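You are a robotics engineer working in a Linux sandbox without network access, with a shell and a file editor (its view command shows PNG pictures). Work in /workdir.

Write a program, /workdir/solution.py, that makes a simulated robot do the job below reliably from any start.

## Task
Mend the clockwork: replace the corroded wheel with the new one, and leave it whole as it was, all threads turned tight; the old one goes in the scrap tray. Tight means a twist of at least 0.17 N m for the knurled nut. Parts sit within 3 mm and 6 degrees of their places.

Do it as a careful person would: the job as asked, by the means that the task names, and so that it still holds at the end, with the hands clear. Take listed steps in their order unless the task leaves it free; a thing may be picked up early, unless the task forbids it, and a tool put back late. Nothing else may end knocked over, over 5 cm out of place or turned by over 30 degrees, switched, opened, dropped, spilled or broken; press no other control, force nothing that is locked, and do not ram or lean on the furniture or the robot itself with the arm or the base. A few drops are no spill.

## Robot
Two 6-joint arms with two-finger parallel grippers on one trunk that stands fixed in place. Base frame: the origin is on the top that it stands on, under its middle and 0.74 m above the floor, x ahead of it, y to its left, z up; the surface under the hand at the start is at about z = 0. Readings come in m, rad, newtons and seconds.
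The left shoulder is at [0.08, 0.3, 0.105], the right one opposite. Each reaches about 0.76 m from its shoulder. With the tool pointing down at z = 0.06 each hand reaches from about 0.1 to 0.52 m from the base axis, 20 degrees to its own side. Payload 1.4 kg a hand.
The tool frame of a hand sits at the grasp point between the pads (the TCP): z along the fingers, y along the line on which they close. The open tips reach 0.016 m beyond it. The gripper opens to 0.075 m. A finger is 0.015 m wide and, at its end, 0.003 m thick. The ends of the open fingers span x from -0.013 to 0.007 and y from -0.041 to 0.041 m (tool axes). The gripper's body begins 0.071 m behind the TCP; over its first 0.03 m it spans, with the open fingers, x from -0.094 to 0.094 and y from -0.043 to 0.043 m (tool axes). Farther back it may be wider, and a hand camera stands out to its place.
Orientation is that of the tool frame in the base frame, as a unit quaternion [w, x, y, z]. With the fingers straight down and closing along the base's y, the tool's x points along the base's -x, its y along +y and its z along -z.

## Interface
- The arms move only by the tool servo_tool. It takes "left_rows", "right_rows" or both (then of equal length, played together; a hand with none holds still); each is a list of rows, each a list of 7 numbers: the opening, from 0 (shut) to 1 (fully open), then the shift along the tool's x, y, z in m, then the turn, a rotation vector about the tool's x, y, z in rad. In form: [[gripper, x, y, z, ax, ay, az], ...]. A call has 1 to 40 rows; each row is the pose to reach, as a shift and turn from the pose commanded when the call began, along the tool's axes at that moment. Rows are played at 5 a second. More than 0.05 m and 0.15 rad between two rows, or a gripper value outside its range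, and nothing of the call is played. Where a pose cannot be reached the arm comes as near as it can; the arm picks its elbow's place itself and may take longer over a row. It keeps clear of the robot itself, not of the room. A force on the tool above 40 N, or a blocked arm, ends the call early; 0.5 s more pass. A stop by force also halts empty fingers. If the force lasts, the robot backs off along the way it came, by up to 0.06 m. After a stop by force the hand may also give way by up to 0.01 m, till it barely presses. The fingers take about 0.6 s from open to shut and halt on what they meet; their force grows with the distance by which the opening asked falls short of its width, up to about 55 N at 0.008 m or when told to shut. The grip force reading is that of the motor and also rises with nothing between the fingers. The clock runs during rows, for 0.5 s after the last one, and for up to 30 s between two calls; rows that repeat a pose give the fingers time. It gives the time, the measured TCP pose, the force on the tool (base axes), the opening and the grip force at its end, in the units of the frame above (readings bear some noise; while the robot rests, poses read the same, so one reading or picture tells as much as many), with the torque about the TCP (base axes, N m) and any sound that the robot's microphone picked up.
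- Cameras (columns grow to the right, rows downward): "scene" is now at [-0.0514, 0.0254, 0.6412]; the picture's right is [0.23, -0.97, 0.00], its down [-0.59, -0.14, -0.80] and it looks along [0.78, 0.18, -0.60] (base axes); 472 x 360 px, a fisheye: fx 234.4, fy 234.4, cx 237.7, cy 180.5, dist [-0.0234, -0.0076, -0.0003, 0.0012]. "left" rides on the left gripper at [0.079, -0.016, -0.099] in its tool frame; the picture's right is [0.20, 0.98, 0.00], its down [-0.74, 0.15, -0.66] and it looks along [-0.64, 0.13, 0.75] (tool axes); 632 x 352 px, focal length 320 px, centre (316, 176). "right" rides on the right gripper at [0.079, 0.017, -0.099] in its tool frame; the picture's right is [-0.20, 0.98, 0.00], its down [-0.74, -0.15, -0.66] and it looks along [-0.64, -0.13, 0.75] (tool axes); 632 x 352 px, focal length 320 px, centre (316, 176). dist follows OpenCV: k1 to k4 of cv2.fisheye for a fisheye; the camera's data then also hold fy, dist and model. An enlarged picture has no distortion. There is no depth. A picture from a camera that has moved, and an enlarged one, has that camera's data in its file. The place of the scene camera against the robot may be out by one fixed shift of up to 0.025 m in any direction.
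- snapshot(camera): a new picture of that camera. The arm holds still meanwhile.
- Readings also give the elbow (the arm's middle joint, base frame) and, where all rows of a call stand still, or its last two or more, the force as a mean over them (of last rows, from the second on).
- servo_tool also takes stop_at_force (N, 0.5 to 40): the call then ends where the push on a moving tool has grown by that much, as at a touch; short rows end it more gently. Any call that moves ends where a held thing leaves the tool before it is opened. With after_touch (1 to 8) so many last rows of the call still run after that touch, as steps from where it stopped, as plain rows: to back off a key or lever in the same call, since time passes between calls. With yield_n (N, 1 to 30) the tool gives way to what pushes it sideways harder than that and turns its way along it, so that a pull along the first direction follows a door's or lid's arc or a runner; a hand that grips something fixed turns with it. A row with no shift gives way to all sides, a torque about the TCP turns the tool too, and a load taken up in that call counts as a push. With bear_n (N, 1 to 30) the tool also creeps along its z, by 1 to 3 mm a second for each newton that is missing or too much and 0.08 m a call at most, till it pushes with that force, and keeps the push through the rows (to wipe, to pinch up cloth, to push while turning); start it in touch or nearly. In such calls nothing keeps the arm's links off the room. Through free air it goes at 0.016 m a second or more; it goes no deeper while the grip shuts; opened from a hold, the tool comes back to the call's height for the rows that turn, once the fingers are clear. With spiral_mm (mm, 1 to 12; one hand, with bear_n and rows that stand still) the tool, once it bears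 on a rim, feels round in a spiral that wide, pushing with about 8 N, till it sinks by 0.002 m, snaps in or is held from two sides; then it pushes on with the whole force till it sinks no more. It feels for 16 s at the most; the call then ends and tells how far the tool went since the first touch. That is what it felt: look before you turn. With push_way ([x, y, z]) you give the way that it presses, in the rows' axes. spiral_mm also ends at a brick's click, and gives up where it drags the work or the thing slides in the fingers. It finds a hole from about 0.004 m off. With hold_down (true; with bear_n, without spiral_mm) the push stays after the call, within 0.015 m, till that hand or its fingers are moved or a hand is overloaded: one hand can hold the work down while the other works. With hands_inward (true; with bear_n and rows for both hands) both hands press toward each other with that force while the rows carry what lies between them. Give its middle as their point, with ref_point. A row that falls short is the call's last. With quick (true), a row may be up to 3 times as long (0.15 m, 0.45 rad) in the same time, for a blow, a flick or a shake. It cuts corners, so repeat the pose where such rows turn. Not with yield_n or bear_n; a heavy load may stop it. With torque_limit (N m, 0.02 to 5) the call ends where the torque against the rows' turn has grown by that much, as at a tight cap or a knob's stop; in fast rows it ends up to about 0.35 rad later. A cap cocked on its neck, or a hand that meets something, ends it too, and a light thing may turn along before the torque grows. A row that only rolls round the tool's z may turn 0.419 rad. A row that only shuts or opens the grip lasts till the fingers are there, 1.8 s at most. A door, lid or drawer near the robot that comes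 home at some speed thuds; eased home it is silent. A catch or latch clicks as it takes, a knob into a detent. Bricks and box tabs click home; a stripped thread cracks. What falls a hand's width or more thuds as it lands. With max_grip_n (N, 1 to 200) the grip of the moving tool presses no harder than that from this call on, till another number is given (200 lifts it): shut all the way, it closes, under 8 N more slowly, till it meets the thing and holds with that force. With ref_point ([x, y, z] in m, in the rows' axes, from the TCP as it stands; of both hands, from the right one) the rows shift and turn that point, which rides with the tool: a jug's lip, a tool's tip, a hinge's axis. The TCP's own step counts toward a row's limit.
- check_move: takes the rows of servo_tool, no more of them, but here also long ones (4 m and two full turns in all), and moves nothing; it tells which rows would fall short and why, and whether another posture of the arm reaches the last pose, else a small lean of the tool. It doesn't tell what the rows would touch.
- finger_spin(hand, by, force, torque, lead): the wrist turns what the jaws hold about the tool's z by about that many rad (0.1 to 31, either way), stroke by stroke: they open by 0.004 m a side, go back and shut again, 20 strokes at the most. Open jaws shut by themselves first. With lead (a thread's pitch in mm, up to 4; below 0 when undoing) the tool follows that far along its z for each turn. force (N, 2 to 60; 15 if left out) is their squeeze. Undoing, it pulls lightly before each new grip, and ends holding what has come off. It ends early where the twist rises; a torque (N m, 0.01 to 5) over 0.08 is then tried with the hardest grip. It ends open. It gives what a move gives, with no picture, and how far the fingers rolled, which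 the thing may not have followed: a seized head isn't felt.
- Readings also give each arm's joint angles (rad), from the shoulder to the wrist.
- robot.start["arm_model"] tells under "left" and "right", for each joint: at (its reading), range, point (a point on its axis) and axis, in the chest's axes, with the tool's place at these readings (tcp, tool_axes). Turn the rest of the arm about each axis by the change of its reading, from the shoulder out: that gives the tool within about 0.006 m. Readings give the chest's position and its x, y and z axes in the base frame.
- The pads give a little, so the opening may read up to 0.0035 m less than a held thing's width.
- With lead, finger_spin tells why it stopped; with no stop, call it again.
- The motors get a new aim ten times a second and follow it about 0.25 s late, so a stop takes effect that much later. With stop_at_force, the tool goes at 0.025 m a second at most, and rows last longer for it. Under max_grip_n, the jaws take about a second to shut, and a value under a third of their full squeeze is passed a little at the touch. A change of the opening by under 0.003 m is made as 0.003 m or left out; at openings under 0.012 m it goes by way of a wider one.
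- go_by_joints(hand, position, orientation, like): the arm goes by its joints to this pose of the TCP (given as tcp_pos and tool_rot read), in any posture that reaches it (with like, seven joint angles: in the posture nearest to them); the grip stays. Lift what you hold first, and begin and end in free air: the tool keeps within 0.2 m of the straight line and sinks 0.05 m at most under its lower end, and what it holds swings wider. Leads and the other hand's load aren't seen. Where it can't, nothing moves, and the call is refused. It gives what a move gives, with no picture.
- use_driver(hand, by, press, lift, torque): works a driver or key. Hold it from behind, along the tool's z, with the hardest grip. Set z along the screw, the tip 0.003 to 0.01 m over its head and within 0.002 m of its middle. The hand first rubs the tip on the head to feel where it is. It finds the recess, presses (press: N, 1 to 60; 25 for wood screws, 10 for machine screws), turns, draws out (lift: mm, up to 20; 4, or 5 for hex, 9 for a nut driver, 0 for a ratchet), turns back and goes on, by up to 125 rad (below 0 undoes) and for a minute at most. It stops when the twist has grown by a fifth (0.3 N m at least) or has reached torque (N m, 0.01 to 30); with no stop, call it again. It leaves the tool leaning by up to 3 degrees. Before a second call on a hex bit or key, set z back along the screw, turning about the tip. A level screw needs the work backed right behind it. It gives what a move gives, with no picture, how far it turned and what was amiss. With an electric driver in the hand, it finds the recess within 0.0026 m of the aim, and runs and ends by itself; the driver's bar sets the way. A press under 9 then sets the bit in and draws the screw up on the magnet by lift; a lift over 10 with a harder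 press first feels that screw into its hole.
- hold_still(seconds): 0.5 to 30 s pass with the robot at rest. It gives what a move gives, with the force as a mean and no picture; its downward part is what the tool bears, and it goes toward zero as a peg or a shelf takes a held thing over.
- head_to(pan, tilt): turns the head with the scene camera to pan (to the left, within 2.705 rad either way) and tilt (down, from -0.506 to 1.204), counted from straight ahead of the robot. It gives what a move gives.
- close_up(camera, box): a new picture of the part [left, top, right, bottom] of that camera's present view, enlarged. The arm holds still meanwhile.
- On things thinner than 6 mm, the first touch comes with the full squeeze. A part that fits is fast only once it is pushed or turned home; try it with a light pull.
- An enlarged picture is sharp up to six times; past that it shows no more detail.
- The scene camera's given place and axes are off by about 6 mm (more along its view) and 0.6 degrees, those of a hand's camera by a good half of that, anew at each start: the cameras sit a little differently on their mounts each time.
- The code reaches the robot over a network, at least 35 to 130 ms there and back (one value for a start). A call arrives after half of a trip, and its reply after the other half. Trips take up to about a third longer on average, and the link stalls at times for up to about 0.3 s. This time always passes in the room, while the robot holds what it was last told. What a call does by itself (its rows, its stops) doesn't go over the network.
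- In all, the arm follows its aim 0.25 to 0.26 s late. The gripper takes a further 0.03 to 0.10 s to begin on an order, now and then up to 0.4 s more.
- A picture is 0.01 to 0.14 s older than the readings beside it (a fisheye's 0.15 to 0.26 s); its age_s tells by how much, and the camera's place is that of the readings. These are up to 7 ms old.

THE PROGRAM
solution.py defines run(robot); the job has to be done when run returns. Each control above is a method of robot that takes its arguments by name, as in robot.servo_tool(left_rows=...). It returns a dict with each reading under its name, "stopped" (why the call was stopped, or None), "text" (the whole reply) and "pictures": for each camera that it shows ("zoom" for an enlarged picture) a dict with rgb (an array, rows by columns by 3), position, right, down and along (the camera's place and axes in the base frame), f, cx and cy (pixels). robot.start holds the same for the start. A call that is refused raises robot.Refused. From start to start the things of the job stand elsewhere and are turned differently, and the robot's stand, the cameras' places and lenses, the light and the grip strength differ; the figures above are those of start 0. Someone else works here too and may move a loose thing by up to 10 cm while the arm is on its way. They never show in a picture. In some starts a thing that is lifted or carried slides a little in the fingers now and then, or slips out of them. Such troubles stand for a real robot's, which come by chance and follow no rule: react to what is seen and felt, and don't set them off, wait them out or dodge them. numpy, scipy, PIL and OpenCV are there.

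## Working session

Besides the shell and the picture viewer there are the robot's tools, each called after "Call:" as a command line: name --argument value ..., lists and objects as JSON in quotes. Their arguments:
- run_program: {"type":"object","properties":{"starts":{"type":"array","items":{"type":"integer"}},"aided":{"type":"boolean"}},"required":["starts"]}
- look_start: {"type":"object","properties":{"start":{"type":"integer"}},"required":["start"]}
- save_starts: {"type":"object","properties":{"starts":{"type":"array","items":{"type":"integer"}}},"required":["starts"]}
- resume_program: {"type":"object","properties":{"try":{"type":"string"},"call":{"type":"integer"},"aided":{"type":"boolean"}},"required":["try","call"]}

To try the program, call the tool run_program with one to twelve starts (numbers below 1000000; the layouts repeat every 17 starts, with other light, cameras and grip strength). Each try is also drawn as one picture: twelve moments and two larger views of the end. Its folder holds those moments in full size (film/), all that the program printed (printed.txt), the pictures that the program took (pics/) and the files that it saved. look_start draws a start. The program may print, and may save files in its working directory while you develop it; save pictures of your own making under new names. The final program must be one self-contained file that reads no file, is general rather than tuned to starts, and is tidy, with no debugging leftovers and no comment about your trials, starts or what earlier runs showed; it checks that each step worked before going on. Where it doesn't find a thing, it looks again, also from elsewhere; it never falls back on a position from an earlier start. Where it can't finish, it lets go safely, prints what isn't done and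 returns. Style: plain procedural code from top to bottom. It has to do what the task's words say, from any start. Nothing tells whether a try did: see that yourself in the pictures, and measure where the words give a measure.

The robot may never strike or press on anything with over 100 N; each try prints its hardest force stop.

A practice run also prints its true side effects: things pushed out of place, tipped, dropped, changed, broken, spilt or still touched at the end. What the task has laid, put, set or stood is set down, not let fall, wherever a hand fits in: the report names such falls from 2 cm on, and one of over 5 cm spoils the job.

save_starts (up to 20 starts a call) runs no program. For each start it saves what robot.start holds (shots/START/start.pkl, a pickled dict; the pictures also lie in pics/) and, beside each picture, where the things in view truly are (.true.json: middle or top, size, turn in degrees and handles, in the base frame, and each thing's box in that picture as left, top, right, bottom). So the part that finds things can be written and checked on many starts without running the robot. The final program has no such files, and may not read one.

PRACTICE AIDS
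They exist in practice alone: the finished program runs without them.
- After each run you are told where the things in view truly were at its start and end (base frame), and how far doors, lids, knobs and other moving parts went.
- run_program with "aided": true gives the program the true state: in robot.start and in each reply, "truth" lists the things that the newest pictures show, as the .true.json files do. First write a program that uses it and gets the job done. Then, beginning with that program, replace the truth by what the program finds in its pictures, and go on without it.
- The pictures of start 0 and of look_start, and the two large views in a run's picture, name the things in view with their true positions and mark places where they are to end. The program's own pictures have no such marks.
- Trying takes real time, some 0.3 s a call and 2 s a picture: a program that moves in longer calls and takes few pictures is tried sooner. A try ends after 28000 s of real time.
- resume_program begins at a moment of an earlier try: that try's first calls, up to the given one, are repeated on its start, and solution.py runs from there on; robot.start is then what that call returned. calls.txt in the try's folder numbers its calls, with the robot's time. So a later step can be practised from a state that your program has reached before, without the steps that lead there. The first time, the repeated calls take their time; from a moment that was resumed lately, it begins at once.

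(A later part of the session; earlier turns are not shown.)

```bash
cd /workdir/dev; sed -n '410,476p' ../runs/032_start134/trace.txt | grep -v "stops so far" | cut -c1-200; echo; sed -n '654,860p' ../runs/032_start134/trace.txt | grep -v "stops so far" | cut -c1-170
```

```text
[349 534s] ===== put_back bridge 0
[351 536s] check_move every row is in reach
[351 536s] take bridge left [-0.002  -0.      0.0225 -2.2214 -2.2214  0.    ] aside -0.51
[353 538s] v117 bridge  s 0.89 n 190 d [ 2.6 -0.2 -0.5] [ 0.4  0.1 -0.2]
[355 541s] v118 bridge  s 0.81 n 210 d [-1.6 -0.2 -0.3] [-0.4 -0.1  0. ]
[357 542s] v119 bridge  s 0.81 n 205 d [-1.2 -0.5  0.1] [-0.1  0.  -0.2]
[359 543s] v120 bridge  s 0.75 n 200 d [0.1 0.5 0.1] [-0.2  0.   0.1]
[361 546s] shut on bridge left stand-frame [ -0.9 231.2  20.2] lag [ 0.7 -0.3  2. ] tilt [ 1.2 -0.3] q6 -0.41 M [-0.02  0.08  0.  ] w 0.0529
[363 547s] v121 bridge  s 0.77 n 185 d [0.1 0.5 0.3] [ 0.1  0.1 -0.1]
[366 550s] v122 bridge  s 0.78 n 187 d [ 0.1 -0.  -0. ] [ 1.8 -0.1 -0.6]
[366 550s] v123 stand left s 0.47 n 575 d [ 0.4 -0.7 -0. ] [ 0.1 -0.1 -0.4]
[368 553s] v124 bridge  s 0.80 n 187 d [-0. -0. -0.] [ 0.6 -0.   0.1]
[368 553s] v125 stand left s 0.47 n 537 d [ 0.3 -0.7 -0.4] [0.  0.1 0.2]
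[368 553s] thread bridge above 10.1 off 1.4 [-0.1  1.2] [-0.   0.   0.1] lag [ 0.2 -2.  -1.3]
[374 559s] v126 bridge  s 0.81 n 187 d [-0. -0. -0.] [ 0.1 -0.   0. ]
[374 559s] v127 stand left s 0.47 n 506 d [-0.1  0.5  0.5] [ 0.  -0.   0.1]
[374 559s] thread bridge above 5.4 off 0.8 [-0.   0.7] [-0.   0.  -0.1] lag [ 0.2  0.8 -0.6]
[380 566s] v128 bridge  s 0.79 n 187 d [-0.  0.  0.] [-0.3  0.  -0. ]
[380 566s] v129 stand left s 0.45 n 482 d [ 0.3  0.4 -0.3] [0.1 0.1 0.1]
[380 566s] MISHAP bridge the stand is not where it was
[381 568s] ===== inspect movement 0
[392 573s] v130 head stand  s 0.61 n 1110 d [-0.6  1.1  0.9] [   0.2   -0.3 -179.1]
[392 573s] audit escape wheel 0.64 186
[392 573s] audit third wheel 0.60 208
[392 573s] audit new wheel 0.60 216
[392 573s] ===== park bridge 0
[394 579s] v131 bridge  s 0.75 n 185 d [-0.   0.1  0.2] [-1.7  0.1  0.4]
[396 582s] down left stand-frame [ -7.8 248.4  20.7] lag [ 1.7 -0.6  2.6] tilt [ 1.5 -1.1] q6 -0.41 M [0. 0. 0.] w 0.0529
[397 583s] down left stand-frame [ -7.6 249.2  19.8] lag [2.2 0.2 4.7] tilt [ 1.7 -0.8] q6 -0.41 M [-0.1   0.17  0.05] w 0.0529
[398 584s] down left stand-frame [ -7.4 248.8  19.5] lag [ 2.2 -0.2  7.5] tilt [ 1.7 -0.7] q6 -0.41 M [-0.14  0.09  0.02] w 0.0529
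[402 586s] v132 bridge  s 0.80 n 205 d [ 0.2 -0.6  0.5] [-0.  0.  0.]
[402 586s] set down bridge [ 0.2823  0.2946 -0.0022 -0.0122 -0.0119  1.0427]
[402 586s] ===== put_back bridge 1

[526 742s] ===== put_back second nut 0
[528 744s] check_move every row is in reach
[528 744s] take second nut left [-0.002   0.      0.0195  1.5708 -2.7207  0.    ] aside -0.15
[530 746s] v187 second nut  s 0.74 n 262 d [-7.6 -4.8 -1.6] [-0.3 -0.2 -0.3]
[532 749s] v188 second nut  s 0.77 n 262 d [ 0.3 -0.4 -0.2] [-0.3  0.5  0.3]
[534 750s] v189 second nut  s 0.75 n 262 d [ 1.1 -0.5  0.2] [-0.  -0.2 -0.5]
[536 752s] v190 second nut  s 0.69 n 262 d [-1.  -0.6  0.3] [ 0.  -0.1 11.6]
[539 755s] shut on second nut left stand-frame [ 60.8 130.6  17.4] lag [0.6 1.9 1.5] tilt [-0.2  0.1] q6 -0.11 M [0.01 0.04 0.02] w 0.0238
[541 756s] v191 second nut  s 0.79 n 190 d [ 0.   0.2 -0.1] [ 0.1  0.  11.2]
[544 759s] v192 second nut  s 0.81 n 181 d [-0.1 -0.1 -0.2] [ 1.1 -1.5 14.2]
[545 759s] v193 stand left s 0.56 n 185 d [-0.7  4.5 -0.8] [0.3 0.3 0.1]
[547 760s] v194 second nut  s 0.78 n 181 d [-0.2 -0.1  0.3] [-0.1  0.2  0.1]
[548 760s] v195 stand left s 0.56 n 177 d [ 0.2  0.6 -0.1] [0.2 0.1 0.2]
[548 760s] thread second nut above 12.8 off 1.2 [ 1.2 -0.3] [ 0.  0. -0.] lag [-0.7  0.8  1.4]
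[550 761s] v196 second nut  s 0.78 n 179 d [-0.1 -0.   0.1] [ 0.   0.1 -0. ]
[551 761s] v197 stand left s 0.55 n 180 d [-0.  -0.2  0. ] [-0.  0. -0.]
[551 761s] thread second nut above 8.3 off 0.3 [-0.1 -0.3] [ 0.  0. -0.] lag [-0.3  0.7  1.9]
[555 764s] v198 second nut  s 0.76 n 179 d [-0.1 -0.1  0.1] [-0.1  0.1  0. ]
[556 764s] v199 stand left s 0.56 n 174 d [-0.3 -0.6 -0.2] [ 0.1  0.1 -0. ]
[556 764s] thread second nut above 0.9 off 0.9 [-0.6 -0.7] [ 0. -0. -0.] lag [0.5 2.3 0.2]
[558 766s] v200 second nut  s 0.75 n 179 d [ 0. -0. -0.] [-0. -0.  0.]
[559 766s] v201 stand left s 0.55 n 174 d [-0.2 -0.4 -0.1] [ 0.   0.1 -0.1]
[559 766s] thread second nut above 1.2 off 0.4 [ 0.1 -0.4] [ 0. -0. -0.] lag [-0.   2.2  0.4]
[561 767s] v202 second nut  s 0.79 n 179 d [ 0.  0. -0.] [ 0.1  0.  -0. ]
[562 767s] v203 stand left s 0.57 n 175 d [ 0.2 -0.6  0. ] [-0.  -0.1 -0. ]
[562 767s] thread second nut above 0.6 off 1.1 [-1.   0.6] [ 0.  0. -0.] lag [0.8 1.1 3.8]
[568 771s] v204 second nut  s 0.77 n 179 d [ 0.  0. -0.] [ 0.  -0.   0.1]
[569 771s] v205 stand left s 0.55 n 174 d [-0.6 -0.2 -0.1] [ 0.   0.1 -0.1]
[569 771s] thread second nut above 0.6 off 1.3 [-1.1  0.1] [ 0.3  0.2 -0. ] lag [4.1 0.4 3.6]
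[575 775s] v206 second nut  s 0.80 n 180 d [-0.1 -0.1  0.1] [-0.2  0.1 11.2]
[576 775s] v207 stand left s 0.57 n 175 d [ 1.1  0.5 -0.4] [ 0.1 -0.1  0.2]
[576 775s] thread second nut above 0.7 off 2.3 [ 2.  -0.9] [-0.2 -0.2 -0. ] lag [-1.1  4.8  3. ]
[581 778s] v208 second nut  s 0.78 n 180 d [-0. -0.  0.] [-0. -0. -0.]
[582 778s] v209 stand left s 0.58 n 173 d [ 0.5 -0.3  0. ] [ 0.  -0.1  0.1]
[582 778s] thread second nut above 0.5 off 1.7 [ 1.1 -1.1] [-0.2 -0.2 -0. ] lag [-3.2  7.   2.5]
[584 780s] v210 second nut  s 0.78 n 180 d [0. 0. 0.] [0.  0.  0.1]
[585 780s] v211 stand left s 0.57 n 174 d [ 0.2  0.3 -0.1] [0.  0.  0.1]
[585 780s] thread second nut above 0.6 off 1.7 [ 0.8 -1.5] [-0. -0. -0.] lag [-3.2  8.5  2.4]
[587 780s] v212 second nut  s 0.78 n 180 d [-0. -0.  0.] [-0.  0. -0.]
[588 780s] v213 stand left s 0.54 n 175 d [-0.1 -0.5 -0.1] [-0.1  0.  -0.1]
[588 780s] thread second nut above 0.3 off 1.8 [ 1.4 -1.1] [-0. -0. -0.] lag [-4.5  9.   2. ]
[590 782s] v214 second nut  s 0.76 n 180 d [ 0.1  0.1 -0.1] [ 0.1 -0.1  0.1]
[591 782s] v215 stand left s 0.59 n 173 d [-0.   0.2 -0.3] [0.1 0.  0. ]
[591 782s] thread second nut above 1.3 off 0.6 [0.5 0.3] [-0. -0. -0.] lag [-4.5  8.9  2.9]
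[593 783s] v216 second nut  s 0.75 n 181 d [ 0.   0.  -0.1] [ 0. -0.  0.]
[594 783s] v217 stand left s 0.59 n 173 d [ 0.2  0.2 -0.1] [ 0. -0.  0.]
[594 783s] thread second nut above 1.3 off 1.3 [-0.7  1.1] [-0. -0. -0.] lag [-3.3  8.2  6.9]
[596 784s] v218 second nut  s 0.76 n 180 d [ 0.  0. -0.] [ 0.1 -0.   0. ]
[597 784s] v219 stand left s 0.58 n 172 d [ 0.1  0.2 -0. ] [0.  0.  0.1]
[597 784s] thread second nut above 1.2 off 1.2 [-1.   0.6] [ 0.  0. -0.] lag [-1.9  8.3  6.8]
[599 785s] v220 second nut  s 0.76 n 180 d [ 0.  0. -0.] [-0.  0. -0.]
[600 785s] v221 stand left s 0.55 n 172 d [-0.1 -0.4  0.1] [-0. -0. -0.]
[600 785s] thread second nut above 1.3 off 1.3 [-0.5  1.2] [ 0.  0. -0.] lag [-1.5  7.   7. ]
[606 789s] v222 second nut  s 0.76 n 180 d [-0. -0.  0.] [-0.   0.   0.1]
[607 789s] v223 stand left s 0.56 n 171 d [-0.5  0.1 -0.3] [ 0.1  0.1 -0. ]
[607 789s] thread second nut above 1.5 off 1.6 [-0.5  1.4] [ 0.2  0.1 -0. ] lag [1.5 2.2 7.2]
[613 794s] v224 second nut  s 0.76 n 180 d [ 0. -0. -0.] [-0.  -0.  -0.1]
[614 794s] v225 stand left s 0.55 n 172 d [-0.8  0.5  0.1] [ 0.1  0.2 -0. ]
[614 794s] thread second nut above 1.6 off 1.5 [-1.3  0.7] [ 0.2  0.2 -0. ] lag [ 4.2 -0.   7.5]
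[619 797s] v226 second nut  s 0.77 n 180 d [-0. -0.  0.] [0. 0. 0.]
[620 797s] v227 stand left s 0.55 n 175 d [-0.3  0.3  0.1] [0.  0.1 0. ]
[620 797s] thread second nut above 1.4 off 0.3 [-0.   0.3] [ 0.  0. -0.] lag [ 4.6 -2.7  7.3]
[622 798s] v228 second nut  s 0.78 n 180 d [ 0. -0.  0.] [-0.1 -0.  -0. ]
[623 798s] v229 stand left s 0.60 n 174 d [ 0.6 -0.2  0.1] [-0.  -0.1  0. ]
[623 798s] thread second nut above 1.0 off 0.8 [0.3 0.6] [ 0.3  0.2 -0. ] lag [ 4.9 -3.5 11. ]
[629 802s] v230 second nut  s 0.78 n 179 d [-0. -0.  0.] [-0.   0.1 11.2]
[630 802s] v231 stand left s 0.56 n 173 d [-0.2  0.3 -0.3] [ 0.1  0.1 -0. ]
[630 802s] thread second nut above 1.6 off 0.2 [0.1 0.1] [ 0.  0. -0.] lag [ 3.2 -2.5 11.4]
[632 803s] v232 second nut  s 0.77 n 181 d [ 0.  0. -0.] [ 0.  -0.1  0. ]
[633 803s] v233 stand left s 0.55 n 173 d [ 0.  -0.3  0.5] [-0.2 -0.1 -0.1]
[633 803s] thread second nut above 0.6 off 0.2 [0.1 0.2] [ 0.  0. -0.] lag [ 3.4 -2.9 12.9]
[639 810s] v234 second nut  s 0.77 n 180 d [-0.2 -0.1  0.2] [-0.2  0.2 11.2]
[640 810s] v235 stand left s 0.57 n 178 d [ 0.2 -0.5  0.4] [-0.  -0.  -0.1]
[640 810s] thread second nut above -2.3 off 0.9 [ 0.4 -0.6] [-0.3 -0.2 -0. ] lag [ 0.7  3.1 -2.1]
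[642 812s] v236 second nut  s 0.78 n 182 d [ 0.1 -0.  -0. ] [-0.5 -1.2 11.2]
[643 812s] v237 stand left s 0.52 n 179 d [ 0.1 -0.4  0.5] [-0.1 -0.1 -0.1]
[643 812s] thread second nut above -4.5 off 1.2 [ 0.6 -1. ] [ 0. -0. -0.] lag [0.4 3.2 0.2]
[647 815s] v238 stand left s 0.52 n 235 d [-1.9  2.   0.7] [-0.6 -0.7 -0.2]
[648 815s] v239 second nut  s 0.69 n 262 d [ 0.6  0.  -0.7] [0.2 0.8 2.6]
[648 815s] nut [ 0.5 -0.2  6.1]
[649 821s] fast left stand-frame [ 88.5   0.7 109.9] lag [-1.2 -0.   1.4] tilt [-0.4 -0.3] q6 -1.87 M [-0.04  0.06  0.04] w 0.0238
[650 827s] fast left stand-frame [ 88.4   0.7 109.4] lag [-1.3  0.1  1.5] tilt [-0.5 -0.3] q6 -1.87 M [-0.08  0.06  0.06] w 0.0238
[651 833s] fast left stand-frame [ 88.5   0.5 107.8] lag [-1.3 -0.2  0.6] tilt [-0.5 -0.2] q6 -1.87 M [-0.06  0.05  0.1 ] w 0.0238
[652 838s] fast left stand-frame [ 88.    0.5 107.7] lag [-1.7 -0.   1.1] tilt [-0.8 -0.4] q6 -1.87 M [-0.08  0.06  0.02] w 0.0238
[653 844s] fast left stand-frame [ 88.2   0.4 107.6] lag [-1.6 -0.1  1.6] tilt [-0.6 -0.3] q6 -1.87 M [0.01 0.14 0.07] w 0.0238
[654 850s] fast left stand-frame [ 88.7   1.2 105.7] lag [-0.8  0.4  0.4] tilt [-0.6 -0.1] q6 -1.87 M [-0.14  0.02  0.09] w 0.0238
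[655 855s] fast left stand-frame [ 87.6  -0.4 106. ] lag [-2.4 -0.7  1.3] tilt [-0.4 -0.1] q6 -1.87 M [-0.16  0.    0.02] w 0.0238
[657 858s] v240 stand left s 0.55 n 226 d [ 1.2  0.5 -0.8] [0.1 0.1 0.2]
[658 858s] v241 second nut  s 0.67 n 262 d [0.1 0.1 0.2] [-0.1  0.6  3. ]
[658 858s] nut [0.1 0.1 1.9]
[659 863s] fast left stand-frame [ 86.9   0.4 105.8] lag [-2.8  0.4  1.4] tilt [-0.8 -0.4] q6 -1.87 M [-0.07  0.09  0.07] w 0.0238
[661 876s] slow to -2.59 of -2.89 left stand-frame [ 86.9  -0.  104.6] lag [-2.7 -0.6 -0. ] tilt [-1.2 -0.6] q6 -1.56 M [0.33 0.37 0.07] w 0.0234
[664 888s] STOPPED servo_tool stopped in row 22 (left hand): the torque grew by the amount asked; the commanded pose is now the measured one
[664 888s] slow to -1.33 of -2.89 left stand-frame [ 86.6  -0.7 105.5] lag [0. 0. 0.] tilt [-0.5 -0.9] q6 -0.38 M [-0.09  0.   -0.02] w 0.0234
[665 889s] torque 0.24 lag 0.037
[666 890s] torque 0.25 lag 0.046
[667 890s] torque 0.22 lag 0.048
[668 891s] torque 0.26 lag 0.050
[669 892s] torque 0.31 lag 0.057
[670 893s] torque 0.21 lag 0.048
[671 894s] torque 0.32 lag 0.052
[672 894s] torque 0.29 lag 0.054
[673 895s] torque 0.43 lag 0.060
[674 896s] torque 0.39 lag 0.066
[675 897s] torque 0.50 lag 0.070
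[678 899s] v242 stand left s 0.55 n 225 d [0.2 0.3 0.3] [-0.  0.  0.]
[679 899s] v243 second nut  s 0.65 n 264 d [ 0.1 -0.1  0.1] [-0.1  0.6  6. ]
[679 899s] nut [ 0.  -0.1  0.1]
[679 899s] ===== inspect whole job 0
```

Call:
resume_program --try "031_start135" --call 455

```text
start 135: the program ran to its end; ended at 1412 s after 281 calls; force stops 0; side effects: none; picture: runs/033_start135/film.png
truly, at the start (base frame, m): movement stand middle [0.21, 0.01, 0.048], turned -84.0 degrees; spring barrel middle [0.218, 0.051, 0.043], turned -84.0 degrees; escape wheel middle [0.207, -0.044, 0.066], turned -84.0 degrees; new wheel middle [0.222, -0.31, 0.025], turned -105.0 degrees; dial bridge middle [0.21, 0.01, 0.09], turned -84.0 degrees; knurled nut middle [0.201, 0.098, 0.091], turned -84.0 degrees; knurled nut middle [0.219, -0.077, 0.091], turned -84.0 degrees; corroded wheel middle [0.197, 0.018, 0.052], turned -84.0 degrees; movement scrap top [0.445, 0.28, 0.004], turned -90.0 degrees; scrap tray middle [0.445, 0.28, 0.011], turned -90.0 degrees; dinner candle middle [0.45, 0.45, 0.038], turned -90.0 degrees; peg board middle [0.254, -0.302, 0.012], turned -60.0 degrees; short candle cup middle [0.34, 0.465, 0.018], turned -90.0 degrees; dinner candle middle [0.45, 0.51, 0.038], turned -90.0 degrees; lens board middle [0.35, -0.51, 0.037], turned 0.0 degrees; candle holder block middle [0.45, 0.51, 0.011], turned -90.0 degrees
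truly, at the end (base frame, m): movement stand middle [0.21, 0.01, 0.048], turned -84.0 degrees; spring barrel middle [0.218, 0.051, 0.043], turned -84.0 degrees; third wheel middle [0.215, -0.174, 0.013], turned -77.0 degrees; escape wheel middle [0.334, 0.057, 0.013], turned -61.0 degrees; new wheel middle [0.222, -0.31, 0.025], turned -105.0 degrees; dial bridge middle [0.369, -0.099, 0.008], turned -88.0 degrees; knurled nut middle [0.23, 0.164, 0.007], turned -158.0 degrees; knurled nut middle [0.291, -0.162, 0.007], turned 128.0 degrees; corroded wheel middle [0.198, 0.018, 0.052], turned -81.0 degrees; movement scrap top [0.445, 0.28, 0.004], turned -90.0 degrees; eye hood middle [0.249, -0.51, 0.031], turned 0.0 degrees; drip pan middle [0.24, 0.543, 0.005], turned -90.0 degrees; drip pan middle [0.24, 0.461, 0.005], turned -90.0 degrees; dividing fin middle [0.24, -0.65, 0.03], turned -90.0 degrees; peg board middle [0.254, -0.302, 0.012], turned -60.0 degrees; short candle cup middle [0.34, 0.54, 0.018], turned -90.0 degrees
escape wheel: something is in the way
escape wheel: something is in the way
escape wheel: it is nowhere to be seen
old wheel: the fingers do not get round it
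old wheel: the fingers do not get round it
old wheel: the fingers do not get round it
old wheel: the fingers do not get round it
old wheel: the fingers do not get round it
old wheel: the fingers do not get round it
old wheel: the fingers do not get round it
old wheel: the fingers do not get round it
old wheel: the fingers do not get round it
old wheel: the fingers do not get round it
old wheel: the fingers do not get round it
old wheel: the fingers do not get round it
Not done: old wheel, new wheel, third wheel, escape wheel, bridge, first nut, second nut
```

```bash
cd /workdir/dev; grep -n "=====\|MISHAP" ../runs/033_start135/trace.txt; grep -v "stops so far" ../runs/033_start135/trace.txt | cut -c1-200 | awk '/===== scrap old wheel 0/{p=1} p{print; n++} n>50{exit}'
```

```text
1:[0 0s] ===== park escape wheel 0
7:[10 1080s] MISHAP escape wheel something is in the way
8:[10 1080s] ===== park escape wheel 1
14:[20 1089s] MISHAP escape wheel something is in the way
15:[20 1089s] ===== drag_clear escape wheel 0
24:[34 1112s] ===== search escape wheel 0
73:[122 1257s] MISHAP escape wheel it is nowhere to be seen
74:[122 1257s] ===== search escape wheel 1
82:[136 1277s] ===== take_off third wheel 0
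96:[158 1301s] ===== park escape wheel 2
109:[182 1324s] ===== scrap old wheel 0
115:[191 1337s] MISHAP old wheel the fingers do not get round it
116:[191 1337s] ===== scrap old wheel 1
122:[199 1344s] MISHAP old wheel the fingers do not get round it
123:[199 1344s] ===== scrap old wheel 2
129:[207 1350s] MISHAP old wheel the fingers do not get round it
130:[207 1350s] ===== scrap old wheel 3
136:[215 1356s] MISHAP old wheel the fingers do not get round it
137:[215 1356s] ===== scrap old wheel 4
143:[223 1364s] MISHAP old wheel the fingers do not get round it
144:[223 1364s] ===== scrap old wheel 5
150:[231 1370s] MISHAP old wheel the fingers do not get round it
151:[231 1370s] ===== scrap old wheel 6
157:[239 1376s] MISHAP old wheel the fingers do not get round it
158:[239 1376s] ===== scrap old wheel 7
164:[247 1382s] MISHAP old wheel the fingers do not get round it
165:[247 1382s] ===== scrap old wheel 8
171:[255 1388s] MISHAP old wheel the fingers do not get round it
172:[255 1388s] ===== scrap old wheel 9
178:[263 1394s] MISHAP old wheel the fingers do not get round it
179:[263 1394s] ===== scrap old wheel 10
185:[271 1400s] MISHAP old wheel the fingers do not get round it
186:[271 1400s] ===== scrap old wheel 11
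192:[279 1406s] MISHAP old wheel the fingers do not get round it
[182 1324s] ===== scrap old wheel 0
[185 1330s] check_move every row is in reach
[185 1330s] take old wheel left [-0.002   0.      0.0295  0.4101 -3.1147 -0.    ] aside -0.07
[187 1335s] v054 stand left s 0.62 n 576 d [ 4.  -1.4  0.4] [ 0.1 -0.8 -0. ]
[189 1336s] v055 stand left s 0.62 n 549 d [ 0.9 -1.2  0.3] [ 0.  -0.1 -0. ]
[191 1337s] v056 stand left s 0.64 n 499 d [ 0.1 -0.7  0.3] [-0.  0. -0.]
[191 1337s] MISHAP old wheel the fingers do not get round it
[191 1337s] ===== scrap old wheel 1
[193 1339s] check_move every row is in reach
[193 1339s] take old wheel left [-0.002   0.      0.0295  0.8131 -3.0345 -0.    ] aside 0.20
[195 1340s] v057 stand left s 0.54 n 583 d [-0.6  2.8 -0.2] [0.2 0.1 0.2]
[197 1342s] v058 stand left s 0.57 n 543 d [-0.5 -0.7  0.1] [-0.2  0.1  0.1]
[199 1344s] v059 stand left s 0.56 n 526 d [ 0.4 -0.3 -0.4] [-0.1 -0.1 -0. ]
[199 1344s] MISHAP old wheel the fingers do not get round it
[199 1344s] ===== scrap old wheel 2
[201 1346s] check_move every row is in reach
[201 1346s] take old wheel left [-0.002   0.      0.0295  1.2022 -2.9025 -0.    ] aside 0.46
[203 1347s] v060 stand left s 0.59 n 667 d [-0.8  2.   0.2] [0.1 0.1 0.1]
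[205 1348s] v061 stand left s 0.59 n 558 d [ 0.1 -1.8  0.2] [-0.1  0.1 -0.1]
[207 1350s] v062 stand left s 0.57 n 526 d [ 0.6 -1.3 -0. ] [-0.  -0.1 -0.1]
[207 1350s] MISHAP old wheel the fingers do not get round it
[207 1350s] ===== scrap old wheel 3
[209 1352s] check_move every row is in reach
[209 1352s] take old wheel left [-0.002  -0.      0.0295 -0.     -3.1416 -0.    ] aside -0.33
[211 1353s] v063 stand left s 0.55 n 555 d [0.9 0.8 0.3] [ 0.1 -0.2 -0.1]
[213 1355s] v064 stand left s 0.53 n 502 d [-0.1 -0.   0. ] [-0.   0.   0.1]
[215 1356s] v065 stand left s 0.51 n 477 d [ 0.4 -0.7 -0.6] [-0.1 -0.2  0. ]
[215 1356s] MISHAP old wheel the fingers do not get round it
[215 1356s] ===== scrap old wheel 4
[217 1360s] check_move every row is in reach
[217 1360s] take old wheel left [-0.002   0.      0.0295  1.2022 -2.9025 -0.    ] aside 0.46
[219 1361s] v066 stand left s 0.58 n 664 d [-1.8  3.   0.2] [0.1 0.4 0.3]
[221 1363s] v067 stand left s 0.59 n 562 d [-0.1 -1.4 -0.3] [-0.   0.1 -0.1]
[223 1364s] v068 stand left s 0.56 n 525 d [ 0.3 -0.6 -0. ] [ 0. -0. -0.]
[223 1364s] MISHAP old wheel the fingers do not get round it
[223 1364s] ===== scrap old wheel 5
[225 1366s] check_move every row is in reach
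[225 1366s] take old wheel left [-0.002   0.      0.0295  1.5708 -2.7207 -0.    ] aside 0.72
[227 1367s] v069 stand left s 0.63 n 664 d [-0.9  1.5 -0.2] [0.1 0.1 0. ]
[229 1368s] v070 stand left s 0.63 n 592 d [ 0.1 -1.1 -0.1] [-0.  -0.  -0.1]
[231 1370s] v071 stand left s 0.59 n 556 d [ 0.4 -1.   0.1] [-0.  -0.  -0.1]
[231 1370s] MISHAP old wheel the fingers do not get round it
[231 1370s] ===== scrap old wheel 6
[233 1372s] check_move every row is in reach
[233 1372s] take old wheel left [ 0.001   0.      0.0299  0.7755 -2.8941 -0.0583] aside 0.20
[235 1373s] v072 stand left s 0.57 n 555 d [1.4 0.9 0.8] [ 0.2 -0.3 -0. ]
[237 1374s] v073 stand left s 0.58 n 548 d [ 0.1 -0.4  0. ] [-0.1  0.   0.1]
[239 1376s] v074 stand left s 0.55 n 521 d [-0.3 -0.4 -0.3] [-0.1  0.   0.1]
[239 1376s] MISHAP old wheel the fingers do not get round it
[239 1376s] ===== scrap old wheel 7
[241 1378s] check_move every row is in reach
```

```bash
cd /workdir/dev; cat arm.py
```

```text
# ---------------------------------------------------------------- the arms

JOINTS = [0, 1, 3, 4, 5, 6]

# For each hand: its arm's model, its newest readings, the pose that it was last sent to (aim), how its camera sits on
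# it (mount), and the errors of its joints and its base as the pictures have shown them (error, with covariance P).
ARM = {}

# The poses of the stand and the tray, and the record of the parts: fitted (with their poses on the stand), loose (with
# their poses in the room) or held (by hand, with their poses in the tool's frame).
WORLD = {}


class Mishap(Exception):
    """A step did not work out."""


def need(thing, complaint):
    """Hand on a thing that the step cannot do without, or end the step if it is None or false."""
    if thing is None or thing is False or thing is np.False_:
        raise Mishap(complaint)
    return thing


def tool_reading(reply, hand):
    return frame(reply[hand + "_tcp_pos"], Rotation.from_quat(np.roll(reply[hand + "_tool_rot"], -1)).as_matrix())


def take_readings(reply):
    for hand, arm in ARM.items():
        q = np.array(reply[hand + "_joint angles"])[JOINTS]
        moved = np.abs(q - arm["q"])
        if moved.max() > 0.002:
            arm["P"][:6, :6] += np.diag(np.minimum(0.0015 + 0.03 * moved, 0.006) ** 2)
        arm.update(q=q, read=tool_reading(reply, hand), width=reply[hand + "_grip_width"],
                   moment=np.array(reply[hand + "_moment"]))
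    return reply


def set_up_arms(start):
    for hand in ("left", "right"):
        model, chest = start["arm_model"][hand], np.array(start["chest position"])
        home = frame(model["tcp"] + chest, Rotation.from_matrix(np.array(model["tool_axes"]).T).as_matrix())
        pic = start["pictures"][hand]
        mount = inv(tool_reading(start, hand)) @ view_of(pic)["pose"]
        ARM[hand] = {"at": np.array(model["at"])[JOINTS], "range": np.array(model["range"])[JOINTS],
                     "point": np.array(model["point"])[JOINTS] + chest, "axis": unit(np.array(model["axis"])[JOINTS]),
                     "home": home, "side": 1 if hand == "left" else -1, "resting": False, "adrift": False, "known": False,
                     "q": np.array(model["at"])[JOINTS], "grip": 1.0, "aim": tool_reading(start, hand),
                     "told mount": mount, "mount": mount, "error": np.zeros(9),
                     "lens": (pic["f"], np.array([pic["cx"], pic["cy"]]), pic["rgb"].shape[:2]),
                     "P": np.diag(np.r_[np.radians([1.5, 1.2, 1.2, 2, 2, 2]), 0.011, 0.011, 0.002] ** 2)}
    take_readings(start)


def forward(hand, q):
    """Pose of the tool at the joint angles q, and its Jacobian in base axes."""
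    arm = ARM[hand]
    T, points, axes = np.eye(4), [], []
    for point, axis, angle in zip(arm["point"], arm["axis"], q - arm["at"]):
        points.append(apply(T, point))
        axes.append(T[:3, :3] @ axis)
        R = rot(axis * angle)
        T = T @ frame(point - R @ point, R)
    T = T @ arm["home"]
    return T, np.vstack([np.cross(axes, T[:3, 3] - points).T, np.transpose(axes)])


def true_tool(hand, read=None):
    """Where the tool truly is: its reading, corrected by the learnt joint offsets and base shift."""
    arm = ARM[hand]
    q, error = arm["q"], arm["error"]
    return (frame(error[6:]) @ forward(hand, q + error[:6])[0] @ inv(forward(hand, q)[0])
            @ (arm["read"] if read is None else read))


def joints_for(hand, W, margin=0.02):
    """Joint readings that truly bring the tool to W, or None if it is out of reach."""
    arm = ARM[hand]
    W = frame(-arm["error"][6:]) @ W
    d = W[:3, 3] - 0.15 * W[:3, 2] - arm["point"][0]
    q = arm["at"].copy()
    q[0] = np.arctan2(d[1], d[0]) * arm["axis"][0][2]
    R = forward(hand, q)[0][:3, :3].T @ W[:3, :3]
    q[5] = np.clip(np.arctan2(R[1, 0] - R[0, 1], R[0, 0] + R[1, 1]) * arm["axis"][5] @ arm["home"][:3, 2], -2, 2)
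    lo, hi = arm["range"][:, 0] + margin + arm["error"][:6], arm["range"][:, 1] - margin + arm["error"][:6]
    lo[2] = 0.35
    scale = np.array([1, 1, 1, 0.2, 0.2, 0.2])
    for _ in range(25):
        T, J = forward(hand, q)
        e = np.r_[W[:3, 3] - T[:3, 3], rotvec(W[:3, :3] @ T[:3, :3].T)] * scale
        if np.linalg.norm(e) < 2e-5:
            return q - arm["error"][:6]
        J = J * scale[:, None]
        step = np.linalg.solve(J.T @ J + 1e-5 * np.eye(6), J.T @ e)
        q = np.clip(q + step * min(1.0, 0.5 / np.abs(step).max()), lo, hi)
    return None


def reading_for(hand, W):
    """The reading at which the tool truly stands at W, for a W near its present pose."""
    arm = ARM[hand]
    q = arm["q"].copy()
    offset = inv(forward(hand, q)[0]) @ arm["read"]
    goal = frame(-arm["error"][6:]) @ W @ inv(offset)
    for _ in range(8):
        T, J = forward(hand, q + arm["error"][:6])
        e = np.r_[goal[:3, 3] - T[:3, 3], rotvec(goal[:3, :3] @ T[:3, :3].T)]
        q = q + np.linalg.solve(J.T @ J + 1e-6 * np.eye(6), J.T @ e)
    return forward(hand, q)[0] @ offset


def pointing(p, yaw, lean=0.0):
    """Tool pose at p, fingers down, camera looking toward yaw, finger tips leant that way by lean."""
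    return frame(p, rot((0, 0, yaw)) @ rot((0, np.pi - lean, 0)))


def hold_here(robot, hand, reply):
    """Send the tool to where it is, so that its aim is known again."""
    ARM[hand].update(aim=ARM[hand]["read"], adrift=True)
    take_readings(robot.go_by_joints(hand=hand, position=list(map(float, reply[hand + "_tcp_pos"])),
                                     orientation=list(map(float, reply[hand + "_tool_rot"])),
                                     like=list(map(float, reply[hand + "_joint angles"]))))
    ARM[hand]["adrift"] = False


def rows_for(hand, poses, grips):
    return {hand + "_rows": [[float(g), *map(float, untwist(inv(ARM[hand]["aim"]) @ W))] for g, W in zip(grips, poses)]}


def play(robot, hand, poses, grips=None, **options):
    """Send the tool through these poses (as readings), one row each."""
    arm = ARM[hand]
    grips = [arm["grip"]] * len(poses) if grips is None else grips
    reply = take_readings(robot.servo_tool(**rows_for(hand, poses, grips), **options))
    arm.update(aim=arm["read"] if reply["stopped"] else poses[-1], grip=grips[-1], resting=False)
    if "out of reach" in reply["text"]:
        hold_here(robot, hand, reply)
        raise Mishap("the arm fell short")
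    need(not reply["stopped"] or "torque_limit" in options and "torque" in reply["stopped"], "the arm was stopped")
    return reply


def between(A, B, step=0.03, turn=0.13):
    d = untwist(inv(A) @ B)
    n = int(max(1, np.ceil(np.linalg.norm(d[:3]) / step), np.ceil(np.linalg.norm(d[3:]) / turn)))
    return [A @ twist(d * i / n) for i in range(1, n + 1)]


def move(robot, hand, W, step=0.03, width=None, **options):
    """Straight move to the true pose W nearby."""
    poses = between(ARM[hand]["aim"], reading_for(hand, W), step)
    return play(robot, hand, poses, None if width is None else [width / 0.075] * len(poses), **options)


def swing_path(hand, W):
    """Readings on the way to the true pose W, joint by joint at an even height."""
    q0, q1 = ARM[hand]["q"], need(joints_for(hand, W, 0.0), "it is out of reach")
    A, B = forward(hand, q0)[0], forward(hand, q1)[0]
    path = [forward(hand, q0 + t * (q1 - q0))[0] for t in np.linspace(0, 1, 41)]
    for t, T in zip(np.linspace(0, 1, 41), path):
        T[2, 3] = max(T[2, 3], A[2, 3] + t * (B[2, 3] - A[2, 3]))
    d = np.array([untwist(inv(a) @ b) for a, b in zip(path, path[1:])])
    cost = np.r_[0, np.cumsum(np.maximum(np.linalg.norm(d[:, :3], axis=1) / 0.04,
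                                         np.linalg.norm(d[:, 3:], axis=1) / 0.24))]
    poses = []
    for c in np.linspace(0, cost[-1], int(np.ceil(cost[-1] + 1e-6)) + 1)[1:]:
        i = min(np.searchsorted(cost, c, side="right") - 1, 39)
        poses.append(path[i] @ twist(d[i] * (c - cost[i]) / max(cost[i + 1] - cost[i], 1e-9)))
    return poses


def swing(robot, hand, W, width=None):
    """Longer move through free air to the true pose W."""
    poses = swing_path(hand, W)
    for i in range(0, len(poses), 40):
        part = poses[i:i + 40]
        reply = play(robot, hand, part, None if width is None else [width / 0.075] * len(part), quick=True)
    return reply


def passable(robot, hand, poses, width):
    """Whether the robot finds that it can swing to the first of these true poses and go on through the others."""
    path = swing_path(hand, poses[0])[::-2][::-1] + [forward(hand, joints_for(hand, W, 0.0))[0] for W in poses[1:]]
    return "every row is in reach" in robot.check_move(**rows_for(hand, path, [width / 0.075] * len(path)))["text"]


def set_grip(robot, hand, width, rows=1, **options):
    return play(robot, hand, [ARM[hand]["aim"]] * rows, [width / 0.075] * rows, **options)


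# ---------------------------------------------------------------- looking with a hand

def blank(view, Q):
    """Mark what lies behind these points, given in the camera's frame, as not seen."""
    cv2.fillConvexPoly(view["free"], cv2.convexHull(np.round(pixels(view, Q)).astype(np.int32)), 0)


def look(robot, hand, point=None, size=None):
    """A picture of the hand's camera, enlarged to a field of that size round a point if a size is given."""
    arm = ARM[hand]
    if size is None:
        view = view_of(robot.snapshot(camera=hand)["pictures"][hand])
    else:
        f, centre, (h, w) = arm["lens"]
        Q = apply(inv(true_tool(hand) @ arm["mount"]), point)
        half = np.array([w, h]) / h * np.clip(f * size / Q[2], h / 6, h) / 2
        u = np.clip(Q[:2] / Q[2] * f + centre, half, (w, h) - half)
        box = [float(x) for x in (*(u - half), *(u + half))]
        view = view_of(robot.close_up(camera=hand, box=box)["pictures"]["zoom"])
    view["read"] = view["pose"] @ inv(arm["told mount"])
    for hull in finger_hulls(arm["width"]):
        blank(view, apply(inv(arm["mount"]), hull))
    view["free"] = cv2.erode(view["free"], np.ones((5, 5), np.uint8))
    return view


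def camera_pose(hand, view):
    return true_tool(hand, view["read"]) @ ARM[hand]["mount"]


def calibrate_camera(hand, pic):
    """Find from the outline of the open fingers how the camera truly sits on the hand."""
    arm = ARM[hand]
    found = fit(view_of(pic), [(shape([finger_edges(0.075)]), np.eye(4))], inv(arm["told mount"]),
                spread(0.004, 0.01), tries=24)
    arm["mount"] = inv(found["pose"])


def movement_parts(but=None):
    return [(SHAPE["stand"], np.eye(4))] + [(SHAPE[name]["plain"] if name in NUTS else SHAPE[name], B)
                                            for name, B in WORLD["fitted"].items() if name != but]


def fitted_parts(camera, but):
    """The shapes of the stand and the parts on it, with their poses in a camera's frame."""
    return [(part, inv(camera) @ WORLD["stand"] @ B) for part, B in movement_parts(but)]


def held_part(hand):
    if hand not in WORLD["held"]:
        return []
    name, B = WORLD["held"][hand]
    return [(SHAPE[name], inv(ARM[hand]["mount"]) @ B)]


def error_jacobian(hand, S):
    """How the pose S, as the hand's camera sees it, twists with the arm's errors."""
    T, J = forward(hand, ARM[hand]["q"] + ARM[hand]["error"][:6])
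    J = np.c_[J, np.eye(6, 3)]
    J[:3] += np.cross(J[3:].T, S[:3, 3] - T[:3, 3] - ARM[hand]["error"][6:]).T
    return -np.kron(np.eye(2), S[:3, :3].T) @ J


def sight_stand(hand, view):
    """Learn the arm's present error from where the stand shows in its camera. False if it doesn't show."""
    arm, S = ARM[hand], WORLD["stand"]
    G = error_jacobian(hand, S)
    T0 = inv(camera_pose(hand, view)) @ S
    for extra, tries in ((0.0, 6 if arm["known"] else 150), (1.0, 100)):
        P = arm["P"] + extra * np.diag(np.r_[np.radians(np.full(6, 0.7)), 0.005, 0.005, 0.0005] ** 2)
        C = G @ P @ G.T
        found = fit(view, movement_parts(), T0, C, held_part(hand), tries)
        if found["score"] > 0.52:
            break
    trace("stand", hand, view, found, movement_parts(), held_part(hand), T0)
    if found["score"] < 0.45 or found["count"] < 30:
        return False
    K = P @ G.T @ np.linalg.inv(C)
    for _ in range(4):
        arm["error"] = arm["error"] + K @ untwist(inv(S) @ camera_pose(hand, view) @ found["pose"])
    arm.update(P=P - K @ (C - found["cov"]) @ K.T, known=True)
    return True


def fit_part(view, name, T0, C, others=(), tries=6):
    """Fit a part that is expected at T0 in the camera's frame; if it fits poorly, try it turned about its axis."""
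    parts, turns = [(SHAPE[name], np.eye(4))], SHAPE[name]["turns"]
    found = fit(view, parts, T0, C, others, tries, turns if len(turns) <= 4 else (0.0,))
    if found["score"] < 0.6:
        again = fit(view, parts, T0, C, others, max(tries // 2, 60 // len(turns)), turns)
        found = max(found, again, key=lambda found: found["merit"])
    trace(name, "", view, found, parts, others, T0)
    return found


def in_axes(C, R):
    """The covariance C of a pose, given along the axes of a frame that is turned by R."""
    return np.kron(np.eye(2), R.T) @ C @ np.kron(np.eye(2), R)


def field(name):
    return None if name == "bridge" else 2.4 * SHAPE[name]["radius"] + 0.004


def gripping(hand):
    return abs(ARM[hand]["width"] - SHAPE[WORLD["held"][hand][0]]["width"] + 0.0013) < 0.0035


def sight_held(robot, hand, needed=True):
    """See how the part sits between the fingers."""
    arm, (name, B) = ARM[hand], WORLD["held"][hand]
    need(gripping(hand), "it is not in the fingers")
    view = look(robot, hand, apply(true_tool(hand) @ B, (0, 0, 0.01)), field(name))
    for slid in (1, 2.5, 5):
        C = in_axes(spread(np.array([0.0012 * slid, 0.0007 * slid ** 0.5, 0.0012 * slid]), (1, 2.5 * slid, 3)), B[:3, :3])
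        found = fit_part(view, name, inv(arm["mount"]) @ B, C, tries=int(4 * slid ** 2))
        if found["score"] > 0.55:
            break
    if found["score"] > (0.36 if name in NUTS else 0.45):
        WORLD["held"][hand] = name, arm["mount"] @ found["pose"]
    else:
        need(not needed, "it doesn't show in the fingers")
    return view


def sight_part(robot, hand, name, P, shift, tilt):
    """Where a part that is expected at P, give or take that shift and tilt, stands for this hand, or None."""
    size = None if name == "bridge" else field(name) + 4 * shift
    view = look(robot, hand, apply(P, (0, 0, 0.01)), size)
    camera = camera_pose(hand, view)
    C = spread(np.array([shift, shift, 0.6 * shift]), (tilt, tilt, 4))
    found = fit_part(view, name, inv(camera) @ P, C, fitted_parts(camera, name), 6 if shift < 0.004 else 40)
    return camera @ found["pose"] if found["score"] > 0.5 and found["count"] > 25 else None
```

```bash
cd /workdir/dev; cat lg.py; python3 lg.py 033_start135 left 183 200 | cut -c1-220; grep -v "stops so far" ../runs/033_start135/trace.txt | cut -c1-200 | sed -n '14,24p;74,109p'
```

```text
import pickle,sys,numpy as np
np.set_printoptions(precision=4,suppress=True,linewidth=200)
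L=pickle.load(open(f'/workdir/runs/{sys.argv[1]}/log.pkl','rb')); h=sys.argv[2]
for n,name,k,r,t in L[int(sys.argv[3])-1:int(sys.argv[4])]:
    if name in('close_up','snapshot','check_move'): continue
    rows=k.get(h+'_rows'); 
    print(n,name,'%.1f'%r['time_s'],len(rows) if rows else '',(np.array(rows[-1])*[75,1e3,1e3,1e3,57.3,57.3,57.3]).round(1) if rows else '','->',(np.array(r[h+'_tcp_pos'])*1e3).round(1),'F',r[h+'_wrist_force'],'w',r[h+'_grip_width'],r['stopped'] or '')
183 servo_tool 1325.4   -> [ 78.6 521.  158.3] F [0.5, 0.0, 0.0] w 0.0749 
184 servo_tool 1329.9   -> [ 78.7 521.  158.3] F [0.6, 0.7, 0.7] w 0.0749 
186 servo_tool 1334.6 19 [  28.   490.1 -187.8  -32.6   13.1   -1.8  148.9] -> [179.7   5.6 144.3] F [-1.6, 5.7, -2.7] w 0.0283 
188 servo_tool 1336.0 2 [28.  -0.3 -3.  53.1  0.2 -0.8  0. ] -> [180.8  -1.1  93.1] F [1.5, -2.2, 2.1] w 0.0283 
190 servo_tool 1337.4 2 [28.   0.8 -1.6 17.7  0.  -0.1  0. ] -> [178.6  -2.1  75.6] F [0.2, 0.3, 1.3] w 0.0283 
192 servo_tool 1339.2 3 [ 28.   -2.7  -7.3 -72.    0.3  -0.2   1.1] -> [170.    1.3 141.5] F [1.6, -0.5, -0.5] w 0.0283 
194 servo_tool 1340.5 2 [ 28.   -2.7   7.1   0.3  -0.5   0.1 -16. ] -> [175.2  -0.6 146.5] F [2.7, -3.6, 2.5] w 0.0283 
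196 servo_tool 1341.8 2 [28.   3.1  3.5 53.7 -0.2 -0.  -0.2] -> [178.3  -0.8  94.4] F [1.3, -1.3, 1.7] w 0.0283 
198 servo_tool 1343.7 2 [28.   2.2 -0.2 17.9  0.1  0.2 -0.1] -> [178.2   0.   85.5] F [0.6, -2.8, 8.4] w 0.0283 
200 servo_tool 1345.5 3 [ 28.    1.   -8.6 -71.5   0.3  -0.6   1.3] -> [169.7   4.2 143. ] F [-1.1, 3.1, -2.7] w 0.0283 
[20 1089s] MISHAP escape wheel something is in the way
[20 1089s] ===== drag_clear escape wheel 0
[23 1096s] check_move every row is in reach
[25 1099s] v007 stand right s 0.62 n 811 d [ 1.4  0.7 -0.9] [-0.2 -0.2 -0. ]
[26 1099s] v008 escape wheel  s 0.58 n 172 d [-0.9 -2.5  2. ] [-0.5 -0.4 60.3]
[27 1103s] drag escape wheel right [0.0338 0.0091 0.    ] [ 0.2144 -0.0906  0.0802]
[29 1106s] down right stand-frame [75.4 -2.4 78. ] lag [-0.9  4.2  2.9] tilt [0.1 1.3] q6 0.38 M [-0.12 -0.01  0.  ] w 0.0
[30 1107s] down right stand-frame [74.8 -2.5 77.1] lag [-1.1  4.7  5. ] tilt [-0.   1.5] q6 0.38 M [-0.12  0.01  0.02] w 0.0
[31 1108s] down right stand-frame [74.1 -2.8 74.8] lag [-1.7  5.3  5.6] tilt [-0.2  1.6] q6 0.39 M [-0.05  0.04  0.  ] w 0.0
[32 1110s] dragged right stand-frame [73.5 31.2 68.9] lag [-1.8  0.  -0.1] tilt [-0.3  0.3] q6 0.32 M [ 0.05  0.02 -0.04] w 0.0
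[34 1112s] ===== search escape wheel 0
[122 1257s] ===== search escape wheel 1
[132 1268s] v039 head stand  s 0.61 n 961 d [0.4 2.2 0.4] [  1.    0.7 179.7]
[132 1268s] audit third wheel 0.64 231
[132 1268s] audit old wheel 0.65 213
[132 1268s] search escape wheel last [ 0.2161 -0.0895  0.0423] suspects [[0.249, 0.66], [0.305, 0.658], [0.222, 0.02], [0.193, 0.658], [0.215, -0.038], [0.135, 0.66], [0.249, 0.542], [0.361, 0.66], [0
[133 1268s] check_move every row is in reach
[136 1277s] v040 id 0.63 escape wheel right s 0.71 n 161 d [-0.9 -2.4 15.8] [-163.6   70.3    3.4]
[136 1277s] found escape wheel [ 0.2317 -0.0758  0.028  -0.0214  0.2552  2.2713] stand [ 0.21   -0.0085  0.      0.      0.     -1.4706] tray [0.4478 0.2608]
[136 1277s] ===== take_off third wheel 0
[137 1277s] check_move every row is in reach
[137 1277s] take third wheel right [-0.002  -0.      0.0295  3.0345 -0.8131 -0.    ] aside 0.11
[139 1282s] v041 stand right s 0.59 n 786 d [-0.3 -0.7  1.5] [0.2 0.2 0. ]
[141 1284s] v042 stand right s 0.58 n 662 d [-1.4 -0.6  0.1] [0.  0.1 0.1]
[143 1286s] v043 stand right s 0.60 n 615 d [0.4 0.2 0.3] [ 0.  -0.1 -0.1]
[145 1288s] shut on third wheel right stand-frame [25.2  4.5 74.4] lag [-0.5 -0.9  1.3] tilt [0.1 0.1] q6 -0.08 M [0.01 0.05 0.01] w 0.0125
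[147 1289s] v044 third wheel  s 0.79 n 148 d [ 0.6 -0.   0.4] [-0.3 -0.3 36.9]
[150 1293s] v045 third wheel  s 0.88 n 147 d [0. 0. 0.] [ 0.  -0.1  0.2]
[152 1297s] down right stand-frame [186.3 -18.5  26. ] lag [ 0.2 -0.3  2.1] tilt [0.7 0.4] q6 0.05 M [ 0.03 -0.06  0.01] w 0.0125
[153 1298s] down right stand-frame [186.2 -18.4  25.9] lag [ 0.2 -0.2  5. ] tilt [0.7 0.4] q6 0.05 M [-0.04  0.02  0.01] w 0.0125
[154 1298s] down right stand-frame [186.  -18.6  25.9] lag [-0.1 -0.2  8. ] tilt [0.7 0.4] q6 0.05 M [ 0.03 -0.03  0.03] w 0.0125
[158 1301s] v046 third wheel  s 0.90 n 211 d [0.7 0.  0.3] [-0.9 -0.3 -0.5]
[158 1301s] set down third wheel [ 0.2124 -0.1951 -0.0017 -0.0161  0.0019 -1.3633]
[158 1301s] ===== park escape wheel 2
[160 1303s] check_move every row is in reach
[160 1303s] take escape wheel right [ 0.001   0.      0.0299 -2.4157 -1.8536  0.1815] aside -0.46
[163 1306s] v047 escape wheel  s 0.80 n 167 d [-1.2 -0.5 -0.6] [ 0.2 -0.  -0. ]
[165 1308s] v048 escape wheel  s 0.69 n 163 d [-1.1  0.8 -0.1] [ 0.2 -0.  -0.1]
[167 1309s] v049 escape wheel  s 0.66 n 149 d [0.5 0.4 0.2] [ 0.   0.1 -0. ]
[169 1310s] v050 escape wheel  s 0.70 n 134 d [ 0.4 -0.2  0.1] [-0.1  0.1 -0.2]
[171 1313s] shut on escape wheel right stand-frame [66.3 15.7 56.8] lag [-0.5  0.6  1.6] tilt [ 3.6 -7.2] q6 0.50 M [ 0.02  0.03 -0.04] w 0.0127
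[173 1314s] v051 escape wheel  s 0.63 n 113 d [-0.4 -0.3  0.3] [-0.  -0.1 -0.5]
[176 1318s] v052 escape wheel  s 0.73 n 113 d [0.  0.2 0.2] [-0.   0.1 -0.3]
[178 1321s] down right stand-frame [-29.9 128.5  30.3] lag [-0.9  0.3  5.6] tilt [2.5 8.5] q6 -0.35 M [-0.05  0.    0.  ] w 0.0127
[182 1324s] v053 escape wheel  s 0.79 n 181 d [ 0.4 -0.6 -0.2] [ 0.4 -0.1  0.6]
[182 1324s] set down escape wheel [ 0.3356  0.0371  0.0015 -0.0005  0.0025  3.1021]
[182 1324s] ===== scrap old wheel 0
```

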